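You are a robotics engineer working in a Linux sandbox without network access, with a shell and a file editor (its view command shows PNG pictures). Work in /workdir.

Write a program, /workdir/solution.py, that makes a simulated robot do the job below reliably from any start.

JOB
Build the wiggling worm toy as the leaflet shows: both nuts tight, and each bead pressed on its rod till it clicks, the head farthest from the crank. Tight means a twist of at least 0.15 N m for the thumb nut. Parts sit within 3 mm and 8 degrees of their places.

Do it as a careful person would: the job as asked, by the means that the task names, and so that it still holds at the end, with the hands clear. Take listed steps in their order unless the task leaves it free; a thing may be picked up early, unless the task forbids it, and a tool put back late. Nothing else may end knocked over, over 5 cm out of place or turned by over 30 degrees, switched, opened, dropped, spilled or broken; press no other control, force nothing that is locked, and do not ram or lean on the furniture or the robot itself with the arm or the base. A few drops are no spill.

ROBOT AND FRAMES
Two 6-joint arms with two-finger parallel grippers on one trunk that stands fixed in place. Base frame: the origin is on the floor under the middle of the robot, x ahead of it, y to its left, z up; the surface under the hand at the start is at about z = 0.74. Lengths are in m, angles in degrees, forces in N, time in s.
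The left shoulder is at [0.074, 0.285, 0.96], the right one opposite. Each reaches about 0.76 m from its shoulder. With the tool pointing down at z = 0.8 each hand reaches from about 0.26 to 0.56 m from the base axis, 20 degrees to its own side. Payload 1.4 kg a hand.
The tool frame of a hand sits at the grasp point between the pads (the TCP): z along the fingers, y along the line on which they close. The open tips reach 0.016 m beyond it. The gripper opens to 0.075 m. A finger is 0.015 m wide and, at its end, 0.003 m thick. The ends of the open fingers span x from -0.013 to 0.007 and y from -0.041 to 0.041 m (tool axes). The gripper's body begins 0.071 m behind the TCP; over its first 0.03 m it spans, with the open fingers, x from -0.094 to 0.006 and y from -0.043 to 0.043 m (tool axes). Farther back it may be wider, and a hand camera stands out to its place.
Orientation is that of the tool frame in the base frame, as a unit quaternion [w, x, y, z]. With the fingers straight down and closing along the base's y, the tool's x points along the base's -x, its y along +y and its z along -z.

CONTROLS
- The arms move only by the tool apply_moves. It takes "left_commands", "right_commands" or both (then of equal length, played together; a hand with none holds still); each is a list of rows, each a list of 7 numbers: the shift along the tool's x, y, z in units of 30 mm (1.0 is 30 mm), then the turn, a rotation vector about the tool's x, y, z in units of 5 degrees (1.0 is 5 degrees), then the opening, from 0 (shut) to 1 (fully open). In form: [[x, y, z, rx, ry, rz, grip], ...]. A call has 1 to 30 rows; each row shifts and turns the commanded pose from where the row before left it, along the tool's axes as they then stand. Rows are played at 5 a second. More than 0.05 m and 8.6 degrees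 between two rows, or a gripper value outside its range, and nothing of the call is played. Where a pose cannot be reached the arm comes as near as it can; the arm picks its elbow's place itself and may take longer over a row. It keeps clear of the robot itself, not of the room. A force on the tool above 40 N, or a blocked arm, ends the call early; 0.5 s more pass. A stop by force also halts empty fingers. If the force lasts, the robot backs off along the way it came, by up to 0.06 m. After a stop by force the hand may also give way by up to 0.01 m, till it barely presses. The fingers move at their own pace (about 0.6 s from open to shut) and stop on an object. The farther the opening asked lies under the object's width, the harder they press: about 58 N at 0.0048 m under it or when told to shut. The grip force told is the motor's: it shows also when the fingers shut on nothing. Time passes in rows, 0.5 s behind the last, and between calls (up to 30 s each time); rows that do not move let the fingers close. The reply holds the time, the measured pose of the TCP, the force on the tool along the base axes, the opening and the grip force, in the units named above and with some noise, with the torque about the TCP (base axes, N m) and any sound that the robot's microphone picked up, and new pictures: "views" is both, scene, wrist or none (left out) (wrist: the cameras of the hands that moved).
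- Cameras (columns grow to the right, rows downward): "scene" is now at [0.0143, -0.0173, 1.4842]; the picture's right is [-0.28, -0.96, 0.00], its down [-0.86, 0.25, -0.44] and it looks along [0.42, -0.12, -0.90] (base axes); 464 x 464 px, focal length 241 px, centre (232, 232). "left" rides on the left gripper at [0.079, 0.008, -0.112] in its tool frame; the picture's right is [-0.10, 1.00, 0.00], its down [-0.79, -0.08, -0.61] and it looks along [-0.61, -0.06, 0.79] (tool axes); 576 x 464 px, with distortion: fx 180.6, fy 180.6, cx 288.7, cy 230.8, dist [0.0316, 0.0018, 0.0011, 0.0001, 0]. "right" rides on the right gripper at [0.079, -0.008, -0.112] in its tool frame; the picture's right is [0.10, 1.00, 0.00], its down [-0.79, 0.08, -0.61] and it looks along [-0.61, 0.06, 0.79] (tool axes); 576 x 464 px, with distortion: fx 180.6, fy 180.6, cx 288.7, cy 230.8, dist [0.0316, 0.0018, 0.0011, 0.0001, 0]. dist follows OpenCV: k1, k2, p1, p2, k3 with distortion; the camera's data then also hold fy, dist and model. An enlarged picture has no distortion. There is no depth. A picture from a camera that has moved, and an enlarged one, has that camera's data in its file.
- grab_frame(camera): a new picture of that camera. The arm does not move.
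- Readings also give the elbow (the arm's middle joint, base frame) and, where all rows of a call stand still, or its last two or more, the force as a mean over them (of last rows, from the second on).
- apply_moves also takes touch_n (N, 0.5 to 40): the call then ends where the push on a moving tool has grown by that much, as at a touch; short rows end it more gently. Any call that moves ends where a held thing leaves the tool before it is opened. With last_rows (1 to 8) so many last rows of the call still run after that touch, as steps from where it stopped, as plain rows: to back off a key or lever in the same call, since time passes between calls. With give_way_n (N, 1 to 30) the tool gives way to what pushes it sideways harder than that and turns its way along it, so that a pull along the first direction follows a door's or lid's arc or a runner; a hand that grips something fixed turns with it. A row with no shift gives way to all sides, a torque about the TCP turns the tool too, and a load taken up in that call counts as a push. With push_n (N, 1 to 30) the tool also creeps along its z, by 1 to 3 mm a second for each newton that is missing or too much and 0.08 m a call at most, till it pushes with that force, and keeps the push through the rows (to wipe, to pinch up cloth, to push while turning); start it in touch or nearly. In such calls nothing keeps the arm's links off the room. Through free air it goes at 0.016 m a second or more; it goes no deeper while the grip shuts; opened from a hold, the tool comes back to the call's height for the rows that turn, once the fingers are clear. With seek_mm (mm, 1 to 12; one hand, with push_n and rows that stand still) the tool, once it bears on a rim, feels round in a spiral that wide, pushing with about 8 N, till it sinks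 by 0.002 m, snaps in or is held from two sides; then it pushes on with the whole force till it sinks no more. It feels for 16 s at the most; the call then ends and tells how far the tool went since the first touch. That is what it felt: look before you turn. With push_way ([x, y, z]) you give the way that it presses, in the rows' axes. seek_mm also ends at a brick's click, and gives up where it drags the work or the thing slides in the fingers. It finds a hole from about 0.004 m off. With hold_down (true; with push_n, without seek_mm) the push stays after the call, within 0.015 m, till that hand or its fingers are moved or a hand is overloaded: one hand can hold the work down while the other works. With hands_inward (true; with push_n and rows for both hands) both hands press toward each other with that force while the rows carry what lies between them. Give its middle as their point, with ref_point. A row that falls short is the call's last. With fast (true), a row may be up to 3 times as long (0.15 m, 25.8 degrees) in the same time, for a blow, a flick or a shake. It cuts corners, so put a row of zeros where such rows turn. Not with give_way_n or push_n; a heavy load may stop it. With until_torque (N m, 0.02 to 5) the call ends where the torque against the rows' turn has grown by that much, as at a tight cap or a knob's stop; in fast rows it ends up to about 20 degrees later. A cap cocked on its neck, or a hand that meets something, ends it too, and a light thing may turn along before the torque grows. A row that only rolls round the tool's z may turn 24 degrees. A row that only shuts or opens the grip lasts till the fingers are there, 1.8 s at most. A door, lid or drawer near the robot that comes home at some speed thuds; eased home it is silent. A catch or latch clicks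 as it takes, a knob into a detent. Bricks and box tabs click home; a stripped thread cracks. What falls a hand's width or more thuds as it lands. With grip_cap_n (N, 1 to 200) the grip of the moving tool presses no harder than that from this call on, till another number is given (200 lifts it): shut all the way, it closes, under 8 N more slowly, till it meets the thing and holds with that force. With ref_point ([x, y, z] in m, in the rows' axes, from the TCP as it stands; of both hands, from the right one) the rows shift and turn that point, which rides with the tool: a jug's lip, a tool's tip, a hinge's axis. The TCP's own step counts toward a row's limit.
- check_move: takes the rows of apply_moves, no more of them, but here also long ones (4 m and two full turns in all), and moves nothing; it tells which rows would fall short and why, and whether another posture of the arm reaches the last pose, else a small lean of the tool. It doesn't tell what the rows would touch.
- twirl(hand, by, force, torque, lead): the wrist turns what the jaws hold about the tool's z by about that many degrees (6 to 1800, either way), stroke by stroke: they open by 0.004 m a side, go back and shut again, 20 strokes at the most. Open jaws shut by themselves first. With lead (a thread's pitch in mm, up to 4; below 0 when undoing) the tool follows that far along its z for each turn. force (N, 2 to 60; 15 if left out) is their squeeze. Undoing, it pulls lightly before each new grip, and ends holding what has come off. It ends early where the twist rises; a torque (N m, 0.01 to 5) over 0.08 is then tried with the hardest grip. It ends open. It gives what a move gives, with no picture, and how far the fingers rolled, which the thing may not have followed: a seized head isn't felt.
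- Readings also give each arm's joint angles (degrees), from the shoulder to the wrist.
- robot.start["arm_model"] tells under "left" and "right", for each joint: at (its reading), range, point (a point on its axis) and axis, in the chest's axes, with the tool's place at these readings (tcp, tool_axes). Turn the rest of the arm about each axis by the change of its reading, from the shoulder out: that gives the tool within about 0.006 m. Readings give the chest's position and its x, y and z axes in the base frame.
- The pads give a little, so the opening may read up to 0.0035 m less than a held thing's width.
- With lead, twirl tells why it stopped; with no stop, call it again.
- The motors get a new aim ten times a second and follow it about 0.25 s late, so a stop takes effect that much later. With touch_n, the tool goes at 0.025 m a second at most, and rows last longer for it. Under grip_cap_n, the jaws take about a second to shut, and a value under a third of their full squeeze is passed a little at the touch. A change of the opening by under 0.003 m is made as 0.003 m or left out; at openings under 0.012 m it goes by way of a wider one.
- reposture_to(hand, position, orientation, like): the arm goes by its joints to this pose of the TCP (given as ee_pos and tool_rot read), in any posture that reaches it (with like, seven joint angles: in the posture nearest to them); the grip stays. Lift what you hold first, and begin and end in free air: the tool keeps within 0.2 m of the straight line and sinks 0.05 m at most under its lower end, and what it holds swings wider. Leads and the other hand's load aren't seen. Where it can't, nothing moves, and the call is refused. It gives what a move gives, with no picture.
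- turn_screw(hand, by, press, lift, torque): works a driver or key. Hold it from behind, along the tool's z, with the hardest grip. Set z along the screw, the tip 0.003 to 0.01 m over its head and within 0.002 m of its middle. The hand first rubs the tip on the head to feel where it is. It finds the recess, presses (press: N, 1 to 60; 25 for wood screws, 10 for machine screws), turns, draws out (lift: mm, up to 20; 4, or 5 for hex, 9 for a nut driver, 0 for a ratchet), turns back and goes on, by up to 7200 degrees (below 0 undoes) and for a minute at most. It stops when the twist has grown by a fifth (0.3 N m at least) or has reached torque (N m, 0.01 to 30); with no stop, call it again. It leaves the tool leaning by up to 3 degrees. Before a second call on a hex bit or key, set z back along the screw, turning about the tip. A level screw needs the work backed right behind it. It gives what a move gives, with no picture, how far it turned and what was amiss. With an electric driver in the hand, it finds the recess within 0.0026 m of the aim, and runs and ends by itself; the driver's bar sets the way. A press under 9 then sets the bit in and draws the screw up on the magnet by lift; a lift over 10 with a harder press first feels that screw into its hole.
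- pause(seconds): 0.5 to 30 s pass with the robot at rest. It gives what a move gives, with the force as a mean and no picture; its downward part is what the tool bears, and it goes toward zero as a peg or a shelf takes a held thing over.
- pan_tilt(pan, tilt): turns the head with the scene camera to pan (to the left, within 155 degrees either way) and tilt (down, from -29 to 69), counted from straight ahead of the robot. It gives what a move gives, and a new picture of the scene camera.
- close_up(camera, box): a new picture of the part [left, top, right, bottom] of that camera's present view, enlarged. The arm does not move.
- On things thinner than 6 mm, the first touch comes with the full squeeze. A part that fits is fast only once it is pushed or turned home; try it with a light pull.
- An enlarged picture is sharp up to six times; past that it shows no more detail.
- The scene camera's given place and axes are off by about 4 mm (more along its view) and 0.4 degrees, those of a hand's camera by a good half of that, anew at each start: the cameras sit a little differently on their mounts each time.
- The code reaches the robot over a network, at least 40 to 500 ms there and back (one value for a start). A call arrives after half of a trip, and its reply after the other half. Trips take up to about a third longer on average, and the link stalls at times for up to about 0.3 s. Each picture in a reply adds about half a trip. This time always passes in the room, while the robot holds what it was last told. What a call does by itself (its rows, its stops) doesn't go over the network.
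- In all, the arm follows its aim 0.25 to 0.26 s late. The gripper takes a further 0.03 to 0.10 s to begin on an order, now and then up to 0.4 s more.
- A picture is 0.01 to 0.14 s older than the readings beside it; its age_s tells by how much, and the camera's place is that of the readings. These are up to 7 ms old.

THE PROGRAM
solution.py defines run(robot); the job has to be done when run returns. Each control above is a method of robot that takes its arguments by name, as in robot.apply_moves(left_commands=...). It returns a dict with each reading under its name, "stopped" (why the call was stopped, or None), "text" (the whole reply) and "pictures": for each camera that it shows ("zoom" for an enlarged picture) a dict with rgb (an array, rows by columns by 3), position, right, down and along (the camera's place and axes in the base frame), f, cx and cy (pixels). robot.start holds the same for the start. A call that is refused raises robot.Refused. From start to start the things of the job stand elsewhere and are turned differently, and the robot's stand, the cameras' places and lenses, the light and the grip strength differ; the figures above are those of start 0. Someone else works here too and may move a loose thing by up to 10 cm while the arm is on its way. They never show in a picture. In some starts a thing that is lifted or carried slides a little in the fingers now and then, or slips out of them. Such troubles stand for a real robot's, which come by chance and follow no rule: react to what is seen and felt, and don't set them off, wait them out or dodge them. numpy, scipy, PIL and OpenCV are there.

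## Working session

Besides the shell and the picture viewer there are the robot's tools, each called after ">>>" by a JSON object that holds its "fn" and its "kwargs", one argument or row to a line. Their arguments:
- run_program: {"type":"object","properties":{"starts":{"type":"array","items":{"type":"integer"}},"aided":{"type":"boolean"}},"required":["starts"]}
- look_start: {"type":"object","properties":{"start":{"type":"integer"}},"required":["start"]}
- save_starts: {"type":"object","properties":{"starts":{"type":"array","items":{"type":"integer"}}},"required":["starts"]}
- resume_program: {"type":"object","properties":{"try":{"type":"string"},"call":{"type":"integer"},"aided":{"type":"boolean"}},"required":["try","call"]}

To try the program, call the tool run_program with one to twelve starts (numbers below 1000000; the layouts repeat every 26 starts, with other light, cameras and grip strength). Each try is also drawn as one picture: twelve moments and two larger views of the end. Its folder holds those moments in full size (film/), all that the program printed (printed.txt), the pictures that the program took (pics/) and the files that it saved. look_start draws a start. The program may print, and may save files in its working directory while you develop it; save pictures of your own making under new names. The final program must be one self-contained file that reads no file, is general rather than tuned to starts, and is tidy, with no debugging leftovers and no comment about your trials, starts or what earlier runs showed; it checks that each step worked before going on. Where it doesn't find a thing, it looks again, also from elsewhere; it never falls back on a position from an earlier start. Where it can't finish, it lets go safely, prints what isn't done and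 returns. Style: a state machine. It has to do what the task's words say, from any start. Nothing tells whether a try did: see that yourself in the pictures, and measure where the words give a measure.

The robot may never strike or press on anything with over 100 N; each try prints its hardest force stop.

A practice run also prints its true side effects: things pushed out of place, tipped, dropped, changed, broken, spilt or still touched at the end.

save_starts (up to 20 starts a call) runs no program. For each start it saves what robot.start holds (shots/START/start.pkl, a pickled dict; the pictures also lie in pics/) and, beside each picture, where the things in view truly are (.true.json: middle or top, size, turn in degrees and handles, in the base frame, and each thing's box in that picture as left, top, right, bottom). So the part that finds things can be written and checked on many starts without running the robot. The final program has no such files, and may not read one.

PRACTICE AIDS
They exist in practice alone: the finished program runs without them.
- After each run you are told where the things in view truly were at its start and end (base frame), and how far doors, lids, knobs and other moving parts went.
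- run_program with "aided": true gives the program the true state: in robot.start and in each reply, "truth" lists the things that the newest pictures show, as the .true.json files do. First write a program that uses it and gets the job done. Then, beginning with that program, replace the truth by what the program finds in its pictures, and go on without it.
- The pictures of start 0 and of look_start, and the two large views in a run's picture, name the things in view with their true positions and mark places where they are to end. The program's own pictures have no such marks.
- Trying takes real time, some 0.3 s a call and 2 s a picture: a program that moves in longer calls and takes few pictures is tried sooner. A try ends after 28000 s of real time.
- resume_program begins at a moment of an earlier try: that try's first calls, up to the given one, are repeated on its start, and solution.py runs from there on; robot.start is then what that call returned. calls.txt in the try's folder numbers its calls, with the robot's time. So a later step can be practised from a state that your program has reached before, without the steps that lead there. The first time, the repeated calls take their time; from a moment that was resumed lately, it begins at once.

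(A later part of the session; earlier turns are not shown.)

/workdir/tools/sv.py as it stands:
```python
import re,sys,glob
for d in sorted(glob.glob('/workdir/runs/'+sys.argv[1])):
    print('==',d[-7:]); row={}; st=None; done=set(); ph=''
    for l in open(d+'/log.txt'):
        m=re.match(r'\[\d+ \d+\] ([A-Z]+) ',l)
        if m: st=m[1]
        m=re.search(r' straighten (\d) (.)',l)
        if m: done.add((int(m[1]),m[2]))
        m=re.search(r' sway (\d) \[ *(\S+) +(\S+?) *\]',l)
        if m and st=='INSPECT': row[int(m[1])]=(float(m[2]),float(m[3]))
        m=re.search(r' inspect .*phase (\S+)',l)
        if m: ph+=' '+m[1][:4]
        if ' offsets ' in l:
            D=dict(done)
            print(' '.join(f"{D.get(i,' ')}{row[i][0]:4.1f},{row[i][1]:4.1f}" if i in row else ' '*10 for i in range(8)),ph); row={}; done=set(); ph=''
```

>>> {"fn": "run_program", "kwargs": {
  "starts": [262,263,264,265,266,267,268,269,270,271,272,273],
  "aided": true
}}

```text
start 262: the program ran to its end; ended at 1741 s after 1424 calls; force stops 0; side effects: none; picture: runs/047_start262/film.png
truly, at the start (base frame, m): guide bar middle [0.315, -0.063, 0.758], turned -90.0 degrees; grass card middle [0.56, -0.063, 0.773], turned -90.0 degrees; push rod middle [0.37, 0.204, 0.791], turned -90.0 degrees; push rod middle [0.42, 0.204, 0.791], turned -90.0 degrees; push rod middle [0.47, 0.204, 0.791], turned -90.0 degrees; push rod middle [0.52, 0.204, 0.791], turned -90.0 degrees; push rod middle [0.37, 0.156, 0.791], turned -90.0 degrees; push rod middle [0.42, 0.156, 0.791], turned -90.0 degrees; push rod middle [0.47, 0.156, 0.791], turned -90.0 degrees; push rod middle [0.52, 0.156, 0.791], turned -90.0 degrees; thumb nut middle [0.257, 0.048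, 0.752], turned -163.0 degrees; thumb nut middle [0.252, -0.164, 0.746], turned 134.0 degrees; head bead middle [0.575, -0.445, 0.753], turned -39.0 degrees; body bead middle [0.279, -0.302, 0.762], turned 29.0 degrees; body bead middle [0.53, -0.363, 0.762], turned -90.0 degrees; body bead middle [0.363, -0.223, 0.762], turned -81.0 degrees
truly, at the end (base frame, m): guide bar middle [0.459, -0.059, 0.832], turned -89.0 degrees; grass card middle [0.427, -0.059, 0.784], turned -89.0 degrees; push rod middle [0.46, -0.134, 0.857], turned -133.0 degrees; push rod middle [0.457, 0.046, 0.857], turned -61.0 degrees; push rod middle [0.458, -0.014, 0.848], turned -120.0 degrees; push rod middle [0.46, -0.074, 0.848], turned -113.0 degrees; push rod middle [0.46, -0.164, 0.854], turned -134.0 degrees; push rod middle [0.457, 0.016, 0.854], turned -100.0 degrees; push rod middle [0.459, -0.044, 0.845], turned -98.0 degrees; push rod middle [0.46, -0.104, 0.854], turned -113.0 degrees; thumb nut middle [0.456, 0.088, 0.847], turned 69.0 degrees; thumb nut middle [0.462, -0.204, 0.847], turned 112.0 degrees; head bead middle [0.456, 0.046, 0.897], turned -88.0 degrees; body bead middle [0.46, -0.104, 0.894], turned 141.0 degrees; body bead middle [0.456, -0.014, 0.887], turned 19.0 degrees; body bead middle [0.456, 0.016, 0.893], turned -50.0 degrees
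take: something is in the fingers' way
The toy is built.

start 263: the program ran to its end; ended at 1697 s after 1065 calls; force stops 0; side effects: none; picture: runs/047_start263/film.png
truly, at the start (base frame, m): guide bar middle [0.365, -0.113, 0.758], turned -90.0 degrees; grass card middle [0.61, -0.113, 0.773], turned -90.0 degrees; push rod middle [0.42, 0.154, 0.791], turned -90.0 degrees; push rod middle [0.47, 0.154, 0.791], turned -90.0 degrees; push rod middle [0.52, 0.154, 0.791], turned -90.0 degrees; push rod middle [0.57, 0.154, 0.791], turned -90.0 degrees; push rod middle [0.42, 0.106, 0.791], turned -90.0 degrees; push rod middle [0.47, 0.106, 0.791], turned -90.0 degrees; push rod middle [0.52, 0.106, 0.791], turned -90.0 degrees; push rod middle [0.57, 0.106, 0.791], turned -90.0 degrees; thumb nut middle [0.307, -0.144, 0.752], turned 114.0 degrees; thumb nut middle [0.412, -0.302, 0.755], turned -62.0 degrees; head bead middle [0.567, -0.435, 0.762], turned 17.0 degrees; body bead middle [0.35, -0.339, 0.762], turned -157.0 degrees; body bead middle [0.622, -0.413, 0.762], turned -77.0 degrees; body bead middle [0.326, -0.407, 0.762], turned -161.0 degrees
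truly, at the end (base frame, m): guide bar middle [0.511, -0.109, 0.832], turned -88.0 degrees; grass card middle [0.478, -0.11, 0.784], turned -88.0 degrees; push rod middle [0.421, 0.153, 0.775], turned -82.0 degrees; push rod middle [0.513, -0.155, 0.854], turned -117.0 degrees; push rod middle [0.507, -0.035, 0.854], turned -103.0 degrees; push rod middle [0.509, -0.065, 0.848], turned -118.0 degrees; push rod middle [0.514, -0.215, 0.854], turned -133.0 degrees; push rod middle [0.515, -0.184, 0.857], turned -133.0 degrees; push rod middle [0.512, -0.124, 0.848], turned -103.0 degrees; push rod middle [0.51, -0.095, 0.845], turned -118.0 degrees; thumb nut middle [0.516, -0.255, 0.847], turned 37.0 degrees; thumb nut middle [0.505, 0.037, 0.847], turned -50.0 degrees; head bead middle [0.567, -0.435, 0.762], turned 17.0 degrees; body bead middle [0.35, -0.339, 0.762], turned -157.0 degrees; body bead middle [0.622, -0.413, 0.762], turned -77.0 degrees; body bead middle [0.326, -0.407, 0.762], turned -161.0 degrees
tighten: the fingers don't hold the nut
take: the fingers don't hold the part as they should
Not done: push rod 1, grey bead on rod 2, grey bead on rod 4, grey bead on rod 6, grey bead on rod 8, blue bead on rod 3, blue bead on rod 5, blue bead on rod 7, head on rod 1

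start 264: the program ran to its end; ended at 1856 s after 1552 calls; force stops 0; side effects: none; picture: runs/047_start264/film.png
truly, at the start (base frame, m): guide bar middle [0.306, 0.125, 0.755], turned -90.0 degrees; grass card middle [0.61, 0.037, 0.773], turned -90.0 degrees; push rod middle [0.42, 0.304, 0.791], turned -90.0 degrees; push rod middle [0.47, 0.304, 0.791], turned -90.0 degrees; push rod middle [0.52, 0.304, 0.791], turned -90.0 degrees; push rod middle [0.57, 0.304, 0.791], turned -90.0 degrees; push rod middle [0.42, 0.256, 0.791], turned -90.0 degrees; push rod middle [0.47, 0.256, 0.791], turned -90.0 degrees; push rod middle [0.52, 0.256, 0.791], turned -90.0 degrees; push rod middle [0.57, 0.256, 0.791], turned -90.0 degrees; thumb nut middle [0.427, -0.027, 0.755], turned -107.0 degrees; thumb nut middle [0.357, -0.099, 0.755], turned 82.0 degrees; head bead middle [0.553, -0.309, 0.753], turned -49.0 degrees; body bead middle [0.423, 0.044, 0.762], turned -41.0 degrees; body bead middle [0.58, -0.263, 0.762], turned -90.0 degrees; body bead middle [0.403, -0.222, 0.762], turned 77.0 degrees
truly, at the end (base frame, m): guide bar middle [0.501, 0.043, 0.832], turned -90.0 degrees; grass card middle [0.469, 0.043, 0.784], turned -90.0 degrees; push rod middle [0.501, 0.118, 0.854], turned -105.0 degrees; push rod middle [0.502, 0.058, 0.845], turned -106.0 degrees; push rod middle [0.501, -0.001, 0.854], turned -114.0 degrees; push rod middle [0.5, -0.063, 0.854], turned -135.0 degrees; push rod middle [0.5, 0.148, 0.857], turned -161.0 degrees; push rod middle [0.5, 0.087, 0.848], turned -105.0 degrees; push rod middle [0.502, 0.028, 0.848], turned -105.0 degrees; push rod middle [0.5, -0.033, 0.857], turned -126.0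 degrees; thumb nut middle [0.501, -0.103, 0.847], turned -130.0 degrees; thumb nut middle [0.501, 0.189, 0.847], turned 114.0 degrees; head bead middle [0.499, 0.148, 0.897], turned -91.0 degrees; body bead middle [0.501, 0.118, 0.893], turned -41.0 degrees; body bead middle [0.499, 0.087, 0.887], turned -15.0 degrees; body bead middle [0.5, -0.064, 0.893], turned 107.0 degrees
The toy is built.

start 265: the program ran to its end; ended at 2023 s after 1404 calls; force stops 0; side effects: none; picture: runs/047_start265/film.png
truly, at the start (base frame, m): guide bar middle [0.293, -0.073, 0.758], turned -91.0 degrees; grass card middle [0.56, -0.063, 0.773], turned -90.0 degrees; push rod middle [0.37, 0.204, 0.791], turned -90.0 degrees; push rod middle [0.42, 0.204, 0.791], turned -90.0 degrees; push rod middle [0.47, 0.204, 0.791], turned -90.0 degrees; push rod middle [0.52, 0.204, 0.791], turned -90.0 degrees; push rod middle [0.37, 0.156, 0.791], turned -90.0 degrees; push rod middle [0.42, 0.156, 0.791], turned -90.0 degrees; push rod middle [0.47, 0.156, 0.791], turned -90.0 degrees; push rod middle [0.52, 0.156, 0.791], turned -90.0 degrees; thumb nut middle [0.344, -0.023, 0.755], turned 165.0 degrees; thumb nut middle [0.345, -0.264, 0.755], turned 78.0 degrees; head bead middle [0.338, -0.372, 0.762], turned 135.0 degrees; body bead middle [0.369, -0.161, 0.762], turned 84.0 degrees; body bead middle [0.53, -0.363, 0.762], turned -90.0 degrees; body bead middle [0.606, -0.351, 0.762], turned 35.0 degrees
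truly, at the end (base frame, m): guide bar middle [0.454, -0.056, 0.832], turned -90.0 degrees; grass card middle [0.422, -0.056, 0.784], turned -90.0 degrees; push rod middle [0.454, 0.049, 0.857], turned -59.0 degrees; push rod middle [0.454, 0.018, 0.854], turned -106.0 degrees; push rod middle [0.454, -0.041, 0.845], turned -104.0 degrees; push rod middle [0.454, -0.1, 0.855], turned -121.0 degrees; push rod middle [0.453, -0.16, 0.854], turned -135.0 degrees; push rod middle [0.454, -0.011, 0.848], turned -107.0 degrees; push rod middle [0.454, -0.072, 0.849], turned -135.0 degrees; push rod middle [0.453, -0.131, 0.857], turned -118.0 degrees; thumb nut middle [0.455, 0.09, 0.847], turned -174.0 degrees; thumb nut middle [0.453, -0.202, 0.847], turned 81.0 degrees; head bead middle [0.454, 0.049, 0.897], turned -90.0 degrees; body bead middle [0.453, -0.041, 0.885], turned 86.0 degrees; body bead middle [0.455, -0.012, 0.887], turned -1.0 degrees; body bead middle [0.454, -0.099, 0.894], turned 95.0 degrees
The toy is built.

start 266: the program ran to its end; ended at 2064 s after 1618 calls; force stops 0; side effects: none; picture: runs/047_start266/film.png
truly, at the start (base frame, m): guide bar middle [0.353, -0.019, 0.758], turned 89.0 degrees; grass card middle [0.61, -0.113, 0.773], turned -90.0 degrees; push rod middle [0.42, 0.154, 0.791], turned -90.0 degrees; push rod middle [0.47, 0.154, 0.791], turned -90.0 degrees; push rod middle [0.52, 0.154, 0.791], turned -90.0 degrees; push rod middle [0.57, 0.154, 0.791], turned -90.0 degrees; push rod middle [0.42, 0.106, 0.791], turned -90.0 degrees; push rod middle [0.47, 0.106, 0.791], turned -90.0 degrees; push rod middle [0.52, 0.106, 0.791], turned -90.0 degrees; push rod middle [0.57, 0.106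, 0.791], turned -90.0 degrees; thumb nut middle [0.32, -0.22, 0.755], turned 172.0 degrees; thumb nut middle [0.433, -0.054, 0.755], turned 30.0 degrees; head bead middle [0.632, -0.485, 0.753], turned -167.0 degrees; body bead middle [0.334, -0.313, 0.762], turned -31.0 degrees; body bead middle [0.43, -0.134, 0.762], turned -114.0 degrees; body bead middle [0.354, -0.44, 0.762], turned 141.0 degrees
truly, at the end (base frame, m): guide bar middle [0.506, -0.106, 0.832], turned 91.0 degrees; grass card middle [0.475, -0.106, 0.784], turned -89.0 degrees; push rod middle [0.508, -0.151, 0.854], turned -134.0 degrees; push rod middle [0.507, -0.121, 0.848], turned -121.0 degrees; push rod middle [0.506, -0.091, 0.845], turned -117.0 degrees; push rod middle [0.506, -0.061, 0.849], turned -121.0 degrees; push rod middle [0.507, -0.212, 0.855], turned -117.0 degrees; push rod middle [0.508, -0.18, 0.857], turned -134.0 degrees; push rod middle [0.505, -0.031, 0.855], turned -104.0 degrees; push rod middle [0.506, -0.001, 0.857], turned 173.0 degrees; thumb nut middle [0.508, -0.251, 0.847], turned 158.0 degrees; thumb nut middle [0.505, 0.041, 0.847], turned 38.0 degrees; head bead middle [0.507, -0.001, 0.897], turned -89.0 degrees; body bead middle [0.508, -0.151, 0.893], turned -3.0 degrees; body bead middle [0.509, -0.18, 0.897], turned 4.0 degrees; body bead middle [0.507, -0.091, 0.885], turned -66.0 degrees
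The toy is built.

start 267: the program ran to its end; ended at 1983 s after 1507 calls; force stops 0; side effects: none; picture: runs/047_start267/film.png
truly, at the start (base frame, m): guide bar middle [0.315, -0.013, 0.758], turned -90.0 degrees; grass card middle [0.56, -0.013, 0.773], turned -90.0 degrees; push rod middle [0.37, 0.254, 0.791], turned -90.0 degrees; push rod middle [0.42, 0.254, 0.791], turned -90.0 degrees; push rod middle [0.47, 0.254, 0.791], turned -90.0 degrees; push rod middle [0.52, 0.254, 0.791], turned -90.0 degrees; push rod middle [0.37, 0.206, 0.791], turned -90.0 degrees; push rod middle [0.42, 0.206, 0.791], turned -90.0 degrees; push rod middle [0.47, 0.206, 0.791], turned -90.0 degrees; push rod middle [0.52, 0.206, 0.791], turned -90.0 degrees; thumb nut middle [0.26, -0.038, 0.753], turned 81.0 degrees; thumb nut middle [0.259, 0.01, 0.753], turned 126.0 degrees; head bead middle [0.612, -0.358, 0.754], turned -116.0 degrees; body bead middle [0.36, -0.267, 0.762], turned 64.0 degrees; body bead middle [0.547, -0.316, 0.762], turned -110.0 degrees; body bead middle [0.287, -0.228, 0.762], turned 58.0 degrees
truly, at the end (base frame, m): guide bar middle [0.457, -0.016, 0.832], turned -89.0 degrees; grass card middle [0.426, -0.016, 0.784], turned -89.0 degrees; push rod middle [0.456, 0.089, 0.857], turned -90.0 degrees; push rod middle [0.457, 0.029, 0.848], turned -114.0 degrees; push rod middle [0.457, -0.03, 0.849], turned -120.0 degrees; push rod middle [0.458, -0.12, 0.854], turned -135.0 degrees; push rod middle [0.456, 0.06, 0.854], turned -91.0 degrees; push rod middle [0.458, -0.001, 0.845], turned -107.0 degrees; push rod middle [0.459, -0.061, 0.855], turned -100.0 degrees; push rod middle [0.458, -0.091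, 0.857], turned -120.0 degrees; thumb nut middle [0.455, 0.131, 0.847], turned -51.0 degrees; thumb nut middle [0.46, -0.161, 0.847], turned -113.0 degrees; head bead middle [0.456, 0.089, 0.897], turned -89.0 degrees; body bead middle [0.459, -0.061, 0.894], turned 97.0 degrees; body bead middle [0.457, 0.028, 0.887], turned -28.0 degrees; body bead middle [0.458, -0.12, 0.893], turned 44.0 degrees
The toy is built.

start 268: the program ran to its end; ended at 1754 s after 1402 calls; force stops 0; side effects: none; picture: runs/047_start268/film.png
truly, at the start (base frame, m): guide bar middle [0.265, 0.094, 0.758], turned -93.0 degrees; grass card middle [0.51, 0.037, 0.773], turned -90.0 degrees; push rod middle [0.32, 0.304, 0.791], turned -90.0 degrees; push rod middle [0.37, 0.304, 0.791], turned -90.0 degrees; push rod middle [0.42, 0.304, 0.791], turned -90.0 degrees; push rod middle [0.47, 0.304, 0.791], turned -90.0 degrees; push rod middle [0.32, 0.256, 0.791], turned -90.0 degrees; push rod middle [0.37, 0.256, 0.791], turned -90.0 degrees; push rod middle [0.42, 0.256, 0.791], turned -90.0 degrees; push rod middle [0.47, 0.256, 0.791], turned -90.0 degrees; thumb nut middle [0.209, 0.084, 0.753], turned 101.0 degrees; thumb nut middle [0.276, -0.137, 0.755], turned 62.0 degrees; head bead middle [0.222, -0.357, 0.753], turned 164.0 degrees; body bead middle [0.59, -0.22, 0.762], turned -93.0 degrees; body bead middle [0.48, -0.263, 0.762], turned -90.0 degrees; body bead middle [0.196, -0.195, 0.753], turned 111.0 degrees
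truly, at the end (base frame, m): guide bar middle [0.406, 0.039, 0.832], turned -88.0 degrees; grass card middle [0.374, 0.038, 0.784], turned -88.0 degrees; push rod middle [0.402, 0.144, 0.857], turned 146.0 degrees; push rod middle [0.406, 0.055, 0.845], turned -103.0 degrees; push rod middle [0.407, -0.007, 0.855], turned -124.0 degrees; push rod middle [0.408, -0.066, 0.854], turned -134.0 degrees; push rod middle [0.403, 0.114, 0.854], turned -88.0 degrees; push rod middle [0.404, 0.084, 0.848], turned -98.0 degrees; push rod middle [0.407, 0.024, 0.848], turned -104.0 degrees; push rod middle [0.407, -0.036, 0.857], turned -133.0 degrees; thumb nut middle [0.41, -0.107, 0.847], turned -38.0 degrees; thumb nut middle [0.401, 0.185, 0.847], turned 114.0 degrees; head bead middle [0.401, 0.144, 0.897], turned -88.0 degrees; body bead middle [0.407, -0.008, 0.894], turned -90.0 degrees; body bead middle [0.406, 0.024, 0.888], turned 0.0 degrees; body bead middle [0.407, -0.066, 0.893], turned 50.0 degrees
take: something is in the fingers' way
The toy is built.

start 269: the program ran to its end; ended at 2541 s after 1705 calls; force stops 0; side effects: none; picture: runs/047_start269/film.png
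truly, at the start (base frame, m): guide bar middle [0.415, -0.063, 0.758], turned -90.0 degrees; grass card middle [0.66, -0.063, 0.773], turned -90.0 degrees; push rod middle [0.47, 0.204, 0.791], turned -90.0 degrees; push rod middle [0.52, 0.204, 0.791], turned -90.0 degrees; push rod middle [0.57, 0.204, 0.791], turned -90.0 degrees; push rod middle [0.62, 0.204, 0.791], turned -90.0 degrees; push rod middle [0.47, 0.156, 0.791], turned -90.0 degrees; push rod middle [0.52, 0.156, 0.791], turned -90.0 degrees; push rod middle [0.57, 0.156, 0.791], turned -90.0 degrees; push rod middle [0.62, 0.156, 0.791], turned -90.0 degrees; thumb nut middle [0.48, -0.048, 0.755], turned -168.0 degrees; thumb nut middle [0.357, -0.084, 0.752], turned -154.0 degrees; head bead middle [0.561, -0.465, 0.753], turned 171.0 degrees; body bead middle [0.462, -0.331, 0.762], turned -93.0 degrees; body bead middle [0.63, -0.363, 0.762], turned -90.0 degrees; body bead middle [0.352, -0.231, 0.753], turned 53.0 degrees
truly, at the end (base frame, m): guide bar middle [0.544, -0.053, 0.832], turned -93.0 degrees; grass card middle [0.513, -0.051, 0.784], turned -93.0 degrees; push rod middle [0.545, -0.009, 0.849], turned -108.0 degrees; push rod middle [0.544, -0.039, 0.845], turned -108.0 degrees; push rod middle [0.543, -0.069, 0.848], turned -125.0 degrees; push rod middle [0.547, 0.022, 0.855], turned -106.0 degrees; push rod middle [0.537, -0.158, 0.855], turned -122.0 degrees; push rod middle [0.539, -0.128, 0.857], turned -123.0 degrees; push rod middle [0.542, -0.098, 0.854], turned -108.0 degrees; push rod middle [0.549, 0.052, 0.857], turned -135.0 degrees; thumb nut middle [0.552, 0.093, 0.847], turned -163.0 degrees; thumb nut middle [0.536, -0.199, 0.847], turned 141.0 degrees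; head bead middle [0.549, 0.052, 0.897], turned -94.0 degrees; body bead middle [0.547, 0.022, 0.894], turned -67.0 degrees; body bead middle [0.544, -0.008, 0.888], turned -22.0 degrees; body bead middle [0.537, -0.158, 0.894], turned 96.0 degrees
tighten: the nut isn't tight yet
The toy is built.

start 270: the program ran to its end; ended at 2249 s after 1336 calls; force stops 0; side effects: wig bead1 on the floor; picture: runs/047_start270/film.png
truly, at the start (base frame, m): guide bar middle [0.34, -0.07, 0.758], turned 79.0 degrees; grass card middle [0.61, -0.113, 0.773], turned -90.0 degrees; push rod middle [0.42, 0.154, 0.791], turned -90.0 degrees; push rod middle [0.47, 0.154, 0.791], turned -90.0 degrees; push rod middle [0.52, 0.154, 0.791], turned -90.0 degrees; push rod middle [0.57, 0.154, 0.791], turned -90.0 degrees; push rod middle [0.42, 0.106, 0.791], turned -90.0 degrees; push rod middle [0.47, 0.106, 0.791], turned -90.0 degrees; push rod middle [0.52, 0.106, 0.791], turned -90.0 degrees; push rod middle [0.57, 0.106, 0.791], turned -90.0 degrees; thumb nut middle [0.423, -0.068, 0.755], turned 90.0 degrees; thumb nut middle [0.423, -0.023, 0.755], turned 86.0 degrees; head bead middle [0.515, -0.413, 0.762], turned -90.0 degrees; body bead middle [0.33, -0.387, 0.762], turned 161.0 degrees; body bead middle [0.598, -0.412, 0.762], turned -143.0 degrees; body bead middle [0.319, -0.3, 0.762], turned -65.0 degrees
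truly, at the end (base frame, m): guide bar middle [0.508, -0.108, 0.832], turned 91.0 degrees; grass card middle [0.476, -0.109, 0.784], turned -89.0 degrees; push rod middle [0.509, -0.154, 0.854], turned -121.0 degrees; push rod middle [0.509, -0.124, 0.848], turned -119.0 degrees; push rod middle [0.508, -0.094, 0.845], turned -124.0 degrees; push rod middle [0.506, -0.064, 0.848], turned -119.0 degrees; push rod middle [0.508, -0.214, 0.854], turned -119.0 degrees; push rod middle [0.51, -0.184, 0.857], turned -134.0 degrees; push rod middle [0.506, -0.033, 0.854], turned -91.0 degrees; push rod middle [0.507, -0.004, 0.857], turned -104.0 degrees; thumb nut middle [0.51, -0.254, 0.847], turned 40.0 degrees; thumb nut middle [0.504, 0.038, 0.847], turned 99.0 degrees; head bead middle [0.514, -0.413, 0.762], turned -90.0 degrees; body bead middle [0.235, -0.699, 0.013], turned -16.0 degrees; body bead middle [0.597, -0.412, 0.762], turned -143.0 degrees; body bead middle [0.511, -0.154, 0.894], turned -23.0 degrees
Not done: grey bead on rod 8, blue bead on rod 3, blue bead on rod 5, blue bead on rod 7, head on rod 1

start 271: the program ran to its end; ended at 2095 s after 1555 calls; force stops 0; side effects: none; picture: runs/047_start271/film.png
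truly, at the start (base frame, m): guide bar middle [0.231, 0.019, 0.758], turned -98.0 degrees; grass card middle [0.51, -0.063, 0.773], turned -90.0 degrees; push rod middle [0.32, 0.204, 0.791], turned -90.0 degrees; push rod middle [0.37, 0.204, 0.791], turned -90.0 degrees; push rod middle [0.42, 0.204, 0.791], turned -90.0 degrees; push rod middle [0.47, 0.204, 0.791], turned -90.0 degrees; push rod middle [0.32, 0.156, 0.791], turned -90.0 degrees; push rod middle [0.37, 0.156, 0.791], turned -90.0 degrees; push rod middle [0.42, 0.156, 0.791], turned -90.0 degrees; push rod middle [0.47, 0.156, 0.791], turned -90.0 degrees; thumb nut middle [0.387, -0.252, 0.755], turned -86.0 degrees; thumb nut middle [0.208, -0.219, 0.752], turned 79.0 degrees; head bead middle [0.415, -0.363, 0.762], turned -90.0 degrees; body bead middle [0.234, -0.357, 0.762], turned 15.0 degrees; body bead middle [0.48, -0.363, 0.762], turned -90.0 degrees; body bead middle [0.336, -0.313, 0.762], turned -148.0 degrees
truly, at the end (base frame, m): guide bar middle [0.403, -0.056, 0.832], turned -91.0 degrees; grass card middle [0.37, -0.056, 0.784], turned -91.0 degrees; push rod middle [0.404, 0.049, 0.857], turned 164.0 degrees; push rod middle [0.403, 0.019, 0.854], turned -106.0 degrees; push rod middle [0.403, -0.041, 0.845], turned -106.0 degrees; push rod middle [0.402, -0.101, 0.854], turned -123.0 degrees; push rod middle [0.4, -0.162, 0.854], turned -127.0 degrees; push rod middle [0.403, -0.012, 0.848], turned -106.0 degrees; push rod middle [0.402, -0.072, 0.848], turned -106.0 degrees; push rod middle [0.4, -0.131, 0.857], turned -124.0 degrees; thumb nut middle [0.405, 0.09, 0.847], turned -98.0 degrees; thumb nut middle [0.399, -0.202, 0.847], turned -9.0 degrees; head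 bead middle [0.403, 0.049, 0.897], turned -92.0 degrees; body bead middle [0.402, -0.101, 0.894], turned 152.0 degrees; body bead middle [0.402, -0.072, 0.888], turned -16.0 degrees; body bead middle [0.404, -0.041, 0.885], turned -87.0 degrees
insert: the part has slipped from the fingers
The toy is built.

start 272: the program ran to its end; ended at 1807 s after 1154 calls; force stops 0; side effects: none; picture: runs/047_start272/film.png
truly, at the start (base frame, m): guide bar middle [0.365, -0.063, 0.758], turned -90.0 degrees; grass card middle [0.61, -0.063, 0.773], turned -90.0 degrees; push rod middle [0.42, 0.204, 0.791], turned -90.0 degrees; push rod middle [0.47, 0.204, 0.791], turned -90.0 degrees; push rod middle [0.52, 0.204, 0.791], turned -90.0 degrees; push rod middle [0.57, 0.204, 0.791], turned -90.0 degrees; push rod middle [0.42, 0.156, 0.791], turned -90.0 degrees; push rod middle [0.47, 0.156, 0.791], turned -90.0 degrees; push rod middle [0.52, 0.156, 0.791], turned -90.0 degrees; push rod middle [0.57, 0.156, 0.791], turned -90.0 degrees; thumb nut middle [0.432, -0.183, 0.755], turned 19.0 degrees; thumb nut middle [0.421, 0.033, 0.755], turned -139.0 degrees; head bead middle [0.569, -0.389, 0.762], turned 145.0 degrees; body bead middle [0.472, -0.353, 0.762], turned -37.0 degrees; body bead middle [0.679, -0.364, 0.762], turned 81.0 degrees; body bead middle [0.331, -0.303, 0.762], turned -13.0 degrees
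truly, at the end (base frame, m): guide bar middle [0.506, -0.054, 0.832], turned -89.0 degrees; grass card middle [0.474, -0.055, 0.784], turned -89.0 degrees; push rod middle [0.45, 0.1, 0.753], turned 155.0 degrees; push rod middle [0.504, 0.02, 0.854], turned -104.0 degrees; push rod middle [0.505, -0.01, 0.848], turned -104.0 degrees; push rod middle [0.507, -0.069, 0.848], turned -119.0 degrees; push rod middle [0.506, -0.159, 0.854], turned -119.0 degrees; push rod middle [0.506, -0.129, 0.857], turned -119.0 degrees; push rod middle [0.507, -0.099, 0.854], turned -119.0 degrees; push rod middle [0.506, -0.04, 0.845], turned -104.0 degrees; thumb nut middle [0.508, -0.2, 0.847], turned -7.0 degrees; thumb nut middle [0.504, 0.092, 0.847], turned -141.0 degrees; head bead middle [0.569, -0.389, 0.762], turned 144.0 degrees; body bead middle [0.472, -0.353, 0.762], turned -37.0 degrees; body bead middle [0.679, -0.364, 0.762], turned 80.0 degrees; body bead middle [0.331, -0.303, 0.762], turned -14.0 degrees
take: the fingers don't hold the part as they should
take: something is in the fingers' way
Not done: push rod 1, grey bead on rod 2, grey bead on rod 4, grey bead on rod 6, grey bead on rod 8, blue bead on rod 3, blue bead on rod 5, blue bead on rod 7, head on rod 1

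start 273: the program ran to its end; ended at 1738 s after 1387 calls; force stops 0; side effects: none; picture: runs/047_start273/film.png
truly, at the start (base frame, m): guide bar middle [0.365, 0.087, 0.758], turned -90.0 degrees; grass card middle [0.61, 0.087, 0.773], turned -90.0 degrees; push rod middle [0.42, 0.354, 0.791], turned -90.0 degrees; push rod middle [0.47, 0.354, 0.791], turned -90.0 degrees; push rod middle [0.52, 0.354, 0.791], turned -90.0 degrees; push rod middle [0.57, 0.354, 0.791], turned -90.0 degrees; push rod middle [0.42, 0.306, 0.791], turned -90.0 degrees; push rod middle [0.47, 0.306, 0.791], turned -90.0 degrees; push rod middle [0.52, 0.306, 0.791], turned -90.0 degrees; push rod middle [0.57, 0.306, 0.791], turned -90.0 degrees; thumb nut middle [0.422, 0.142, 0.755], turned -82.0 degrees; thumb nut middle [0.335, -0.176, 0.755], turned -22.0 degrees; head bead middle [0.523, -0.261, 0.753], turned -144.0 degrees; body bead middle [0.413, 0.059, 0.762], turned 121.0 degrees; body bead middle [0.58, -0.213, 0.762], turned -90.0 degrees; body bead middle [0.446, -0.177, 0.762], turned -127.0 degrees
truly, at the end (base frame, m): guide bar middle [0.507, 0.087, 0.832], turned -89.0 degrees; grass card middle [0.475, 0.087, 0.784], turned -89.0 degrees; push rod middle [0.504, 0.193, 0.857], turned -70.0 degrees; push rod middle [0.506, 0.102, 0.845], turned -126.0 degrees; push rod middle [0.508, 0.042, 0.854], turned -104.0 degrees; push rod middle [0.505, 0.132, 0.848], turned -104.0 degrees; push rod middle [0.505, 0.163, 0.854], turned -104.0 degrees; push rod middle [0.508, 0.072, 0.848], turned -104.0 degrees; push rod middle [0.507, 0.012, 0.857], turned -118.0 degrees; push rod middle [0.508, -0.018, 0.854], turned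 -121.0 degrees; thumb nut middle [0.504, 0.233, 0.847], turned -66.0 degrees; thumb nut middle [0.509, -0.058, 0.847], turned -21.0 degrees; head bead middle [0.503, 0.193, 0.897], turned -88.0 degrees; body bead middle [0.503, 0.163, 0.893], turned 106.0 degrees; body bead middle [0.504, 0.131, 0.888], turned -31.0 degrees; body bead middle [0.509, 0.043, 0.894], turned -82.0 degrees
The toy is built.
```

```bash
cd /workdir && ls && ls runs | tail -30 && wc -l src/*
```

```text
exp
pics
runs
shots
solution.py
solution_046.py
src
src_025
src_027
src_028
src_029
src_034
src_037
src_039
src_040
src_041
src_043
src_044
src_046
src_047
src_old
start0
tools
v
044_start242
044_start244
044_start245
044_start246
045_start209
045_start239
046_start248
046_start249
046_start250
046_start251
046_start253
046_start254
046_start255
046_start256
046_start257
046_start258
046_start260
046_start261
047_start262
047_start263
047_start264
047_start265
047_start266
047_start267
047_start268
047_start269
047_start270
047_start271
047_start272
047_start273
   452 src/arm.py
    69 src/bead.py
   154 src/dev.py
   411 src/find.py
   155 src/fit.py
     7 src/head.py
   765 src/job.py
   164 src/kin.py
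   186 src/kit.py
   226 src/plan.py
   183 src/view.py
  2772 total
```

```bash
cd /workdir && python3 tools/sv.py '047_*' 2>&1 | cut -c1-220 | head -120
```

```text
== tart262
  0.4,-0.6  -2.7,-0.7  -1.5,-1.1   2.1,-0.8   1.9, 1.3   1.0, 2.2  -0.7,-0.5  -3.4,-0.9  3.6 3.60
  0.1,-0.5 r-1.4,-1.1  -1.8,-1.1   2.1,-1.0 r 1.3,-0.3 r 0.4,-0.2  -0.9,-0.6 r-0.5,-1.3  3.54
== tart263
== tart264
 -2.1,-0.7  -2.0,-0.8  -2.7,-0.8   2.4, 0.2   0.7, 3.0   2.7, 2.6  -2.3,-0.5  -0.6,-0.3  4.43 4.37
 -2.3,-0.7  -2.6,-0.6 l-1.3,-0.6 l 2.1,-0.2 l 2.2, 0.0 l 0.9, 1.5 l-1.4,-0.2  -0.5,-0.9  4.85
l-1.5, 0.3 l-2.1, 1.2  -1.4,-0.6   2.2,-0.2   2.2, 0.2   0.9, 2.1  -1.6,-0.3  -0.3,-1.5  3.60
 -1.6, 0.3 l 0.2, 0.5  -1.5,-0.6   2.1,-0.2   2.2, 0.3   0.7, 2.1  -1.8,-0.4  -0.1,-2.0  4.72
== tart265
  0.5,-0.6   2.4,-2.0  -2.6,-0.5   2.5,-0.2  -3.4, 2.7   0.3, 2.1  -1.1,-0.6  -0.5,-4.3  5.09 5.25
  0.2,-0.6 r 0.2,-0.9 r 0.9,-1.1 r-0.6,-0.3 r 0.3,-0.4   0.2, 2.1  -1.1,-0.6 r 0.8, 1.1  5.52
== tart266
  2.9,-0.1   3.7,-0.1   0.5,-2.8   0.9,-0.7   2.7,-0.8   3.3, 2.5   3.8,-4.3   2.6,-3.4  -4.7 -4.6
r 1.2,-0.1 r-0.2,-0.3 r 0.8,-2.6   1.0,-0.4 r-2.6,-0.0 r 1.5,-0.8 r 2.3, 0.1 r 0.3,-1.1  -4.1
  1.3,-0.3  -0.2,-0.5 r 0.4,-1.1   0.7,-0.4 r 2.1,-1.1   1.2,-0.9   2.3, 0.1  -0.3,-2.1  -4.3
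  1.3,-0.2  -0.2,-0.5   0.7,-1.5   0.7,-0.5 r 1.5,-0.7   1.1,-0.9   2.2, 0.1  -0.4,-2.2  -4.2
== tart267
  0.0,-0.9  -0.1, 1.6  -2.6, 1.7   2.0,-0.6  -0.1, 2.1  -4.0, 3.0  -1.0,-0.6  -0.3,-4.0  5.48 5.07
 -0.1,-0.8  -0.1, 1.8 r 2.6,-1.0   2.0,-0.6  -0.8, 1.9 r 3.9,-0.1  -1.0,-0.6 r-0.5,-0.2  4.95
  0.1,-0.6  -0.1, 1.8 r-0.1,-2.1   2.0,-0.7  -1.2, 1.9 r 2.4,-0.1  -1.1,-0.7  -0.3,-0.1  5.42
  0.0,-0.6   0.0, 1.9   0.1,-2.1   2.0,-0.6  -1.3, 1.9 r 1.5,-0.7  -1.0,-0.7  -0.4,-0.1  5.66
== tart268
 -2.3,-0.7  -2.2, 0.3  -2.2,-0.0   1.3, 0.6  -2.9,-2.7   0.7,-2.7  -3.0,-2.8  -3.4,-0.9  4.74 4.76
l-1.6, 0.4  -2.2, 0.3  -2.2,-0.3   1.3, 0.6 l-0.1, 0.2 l-0.3,-2.1 l-1.8,-0.1 l-1.8, 0.0  4.77
== tart269
 -0.9, 0.6  -0.9,-3.1   2.7,-2.1   2.5,-0.4   2.5, 0.3   3.4,-0.3  -0.4, 0.6   2.3,-2.8  -5.8 -6.2
 -0.6, 0.3 l-0.9, 0.7 l 2.6,-2.6 l 2.2,-0.7 l-0.3,-1.4 l 0.4, 0.6  -0.5, 0.7 r-1.6, 0.3  -6.4
 -0.8, 0.2  -1.0, 0.7 r-2.0,-0.2   0.1,-0.6  -0.4,-1.5   0.4, 0.6  -0.4, 0.6  -1.3, 0.3  -6.2
== tart270
== tart271
  3.6,-3.5   4.4,-4.1   0.7,-0.9   4.0,-0.3  -3.0,-3.6   1.6,-3.2   3.7,-0.9   3.6,-3.5  12.7 0.91 0.61
l-0.1,-0.7 l-1.6, 0.7   0.4,-1.5 l 1.6,-0.3 l-3.0,-2.5 l 3.3,-0.7 l-2.0,-0.6 l 3.7,-1.8  0.96
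 -0.1,-0.7  -2.1, 0.8   0.4,-1.7   1.6,-0.3 r 0.3,-0.7 r 0.9, 0.1  -2.1,-0.6 r 0.3,-1.4  1.06
== tart272
== tart273
 -0.8, 0.4  -2.7,-1.6  -1.2,-1.8   2.5,-0.0  -2.9,-3.2   1.8, 0.3   3.0,-0.4  -1.8,-0.3  1.70 1.64
 -1.5, 0.6 l-1.8, 1.1  -1.4,-1.6 l 2.5,-0.3 l 1.5,-0.4   1.8, 0.2 l-0.4,-0.2  -1.8,-0.1  1.85
 -1.5, 0.6  -1.9, 1.1  -1.6,-1.2 l-1.0, 0.1   1.5,-0.3   1.7, 0.3  -0.5,-0.2  -1.8,-0.1  1.88
```

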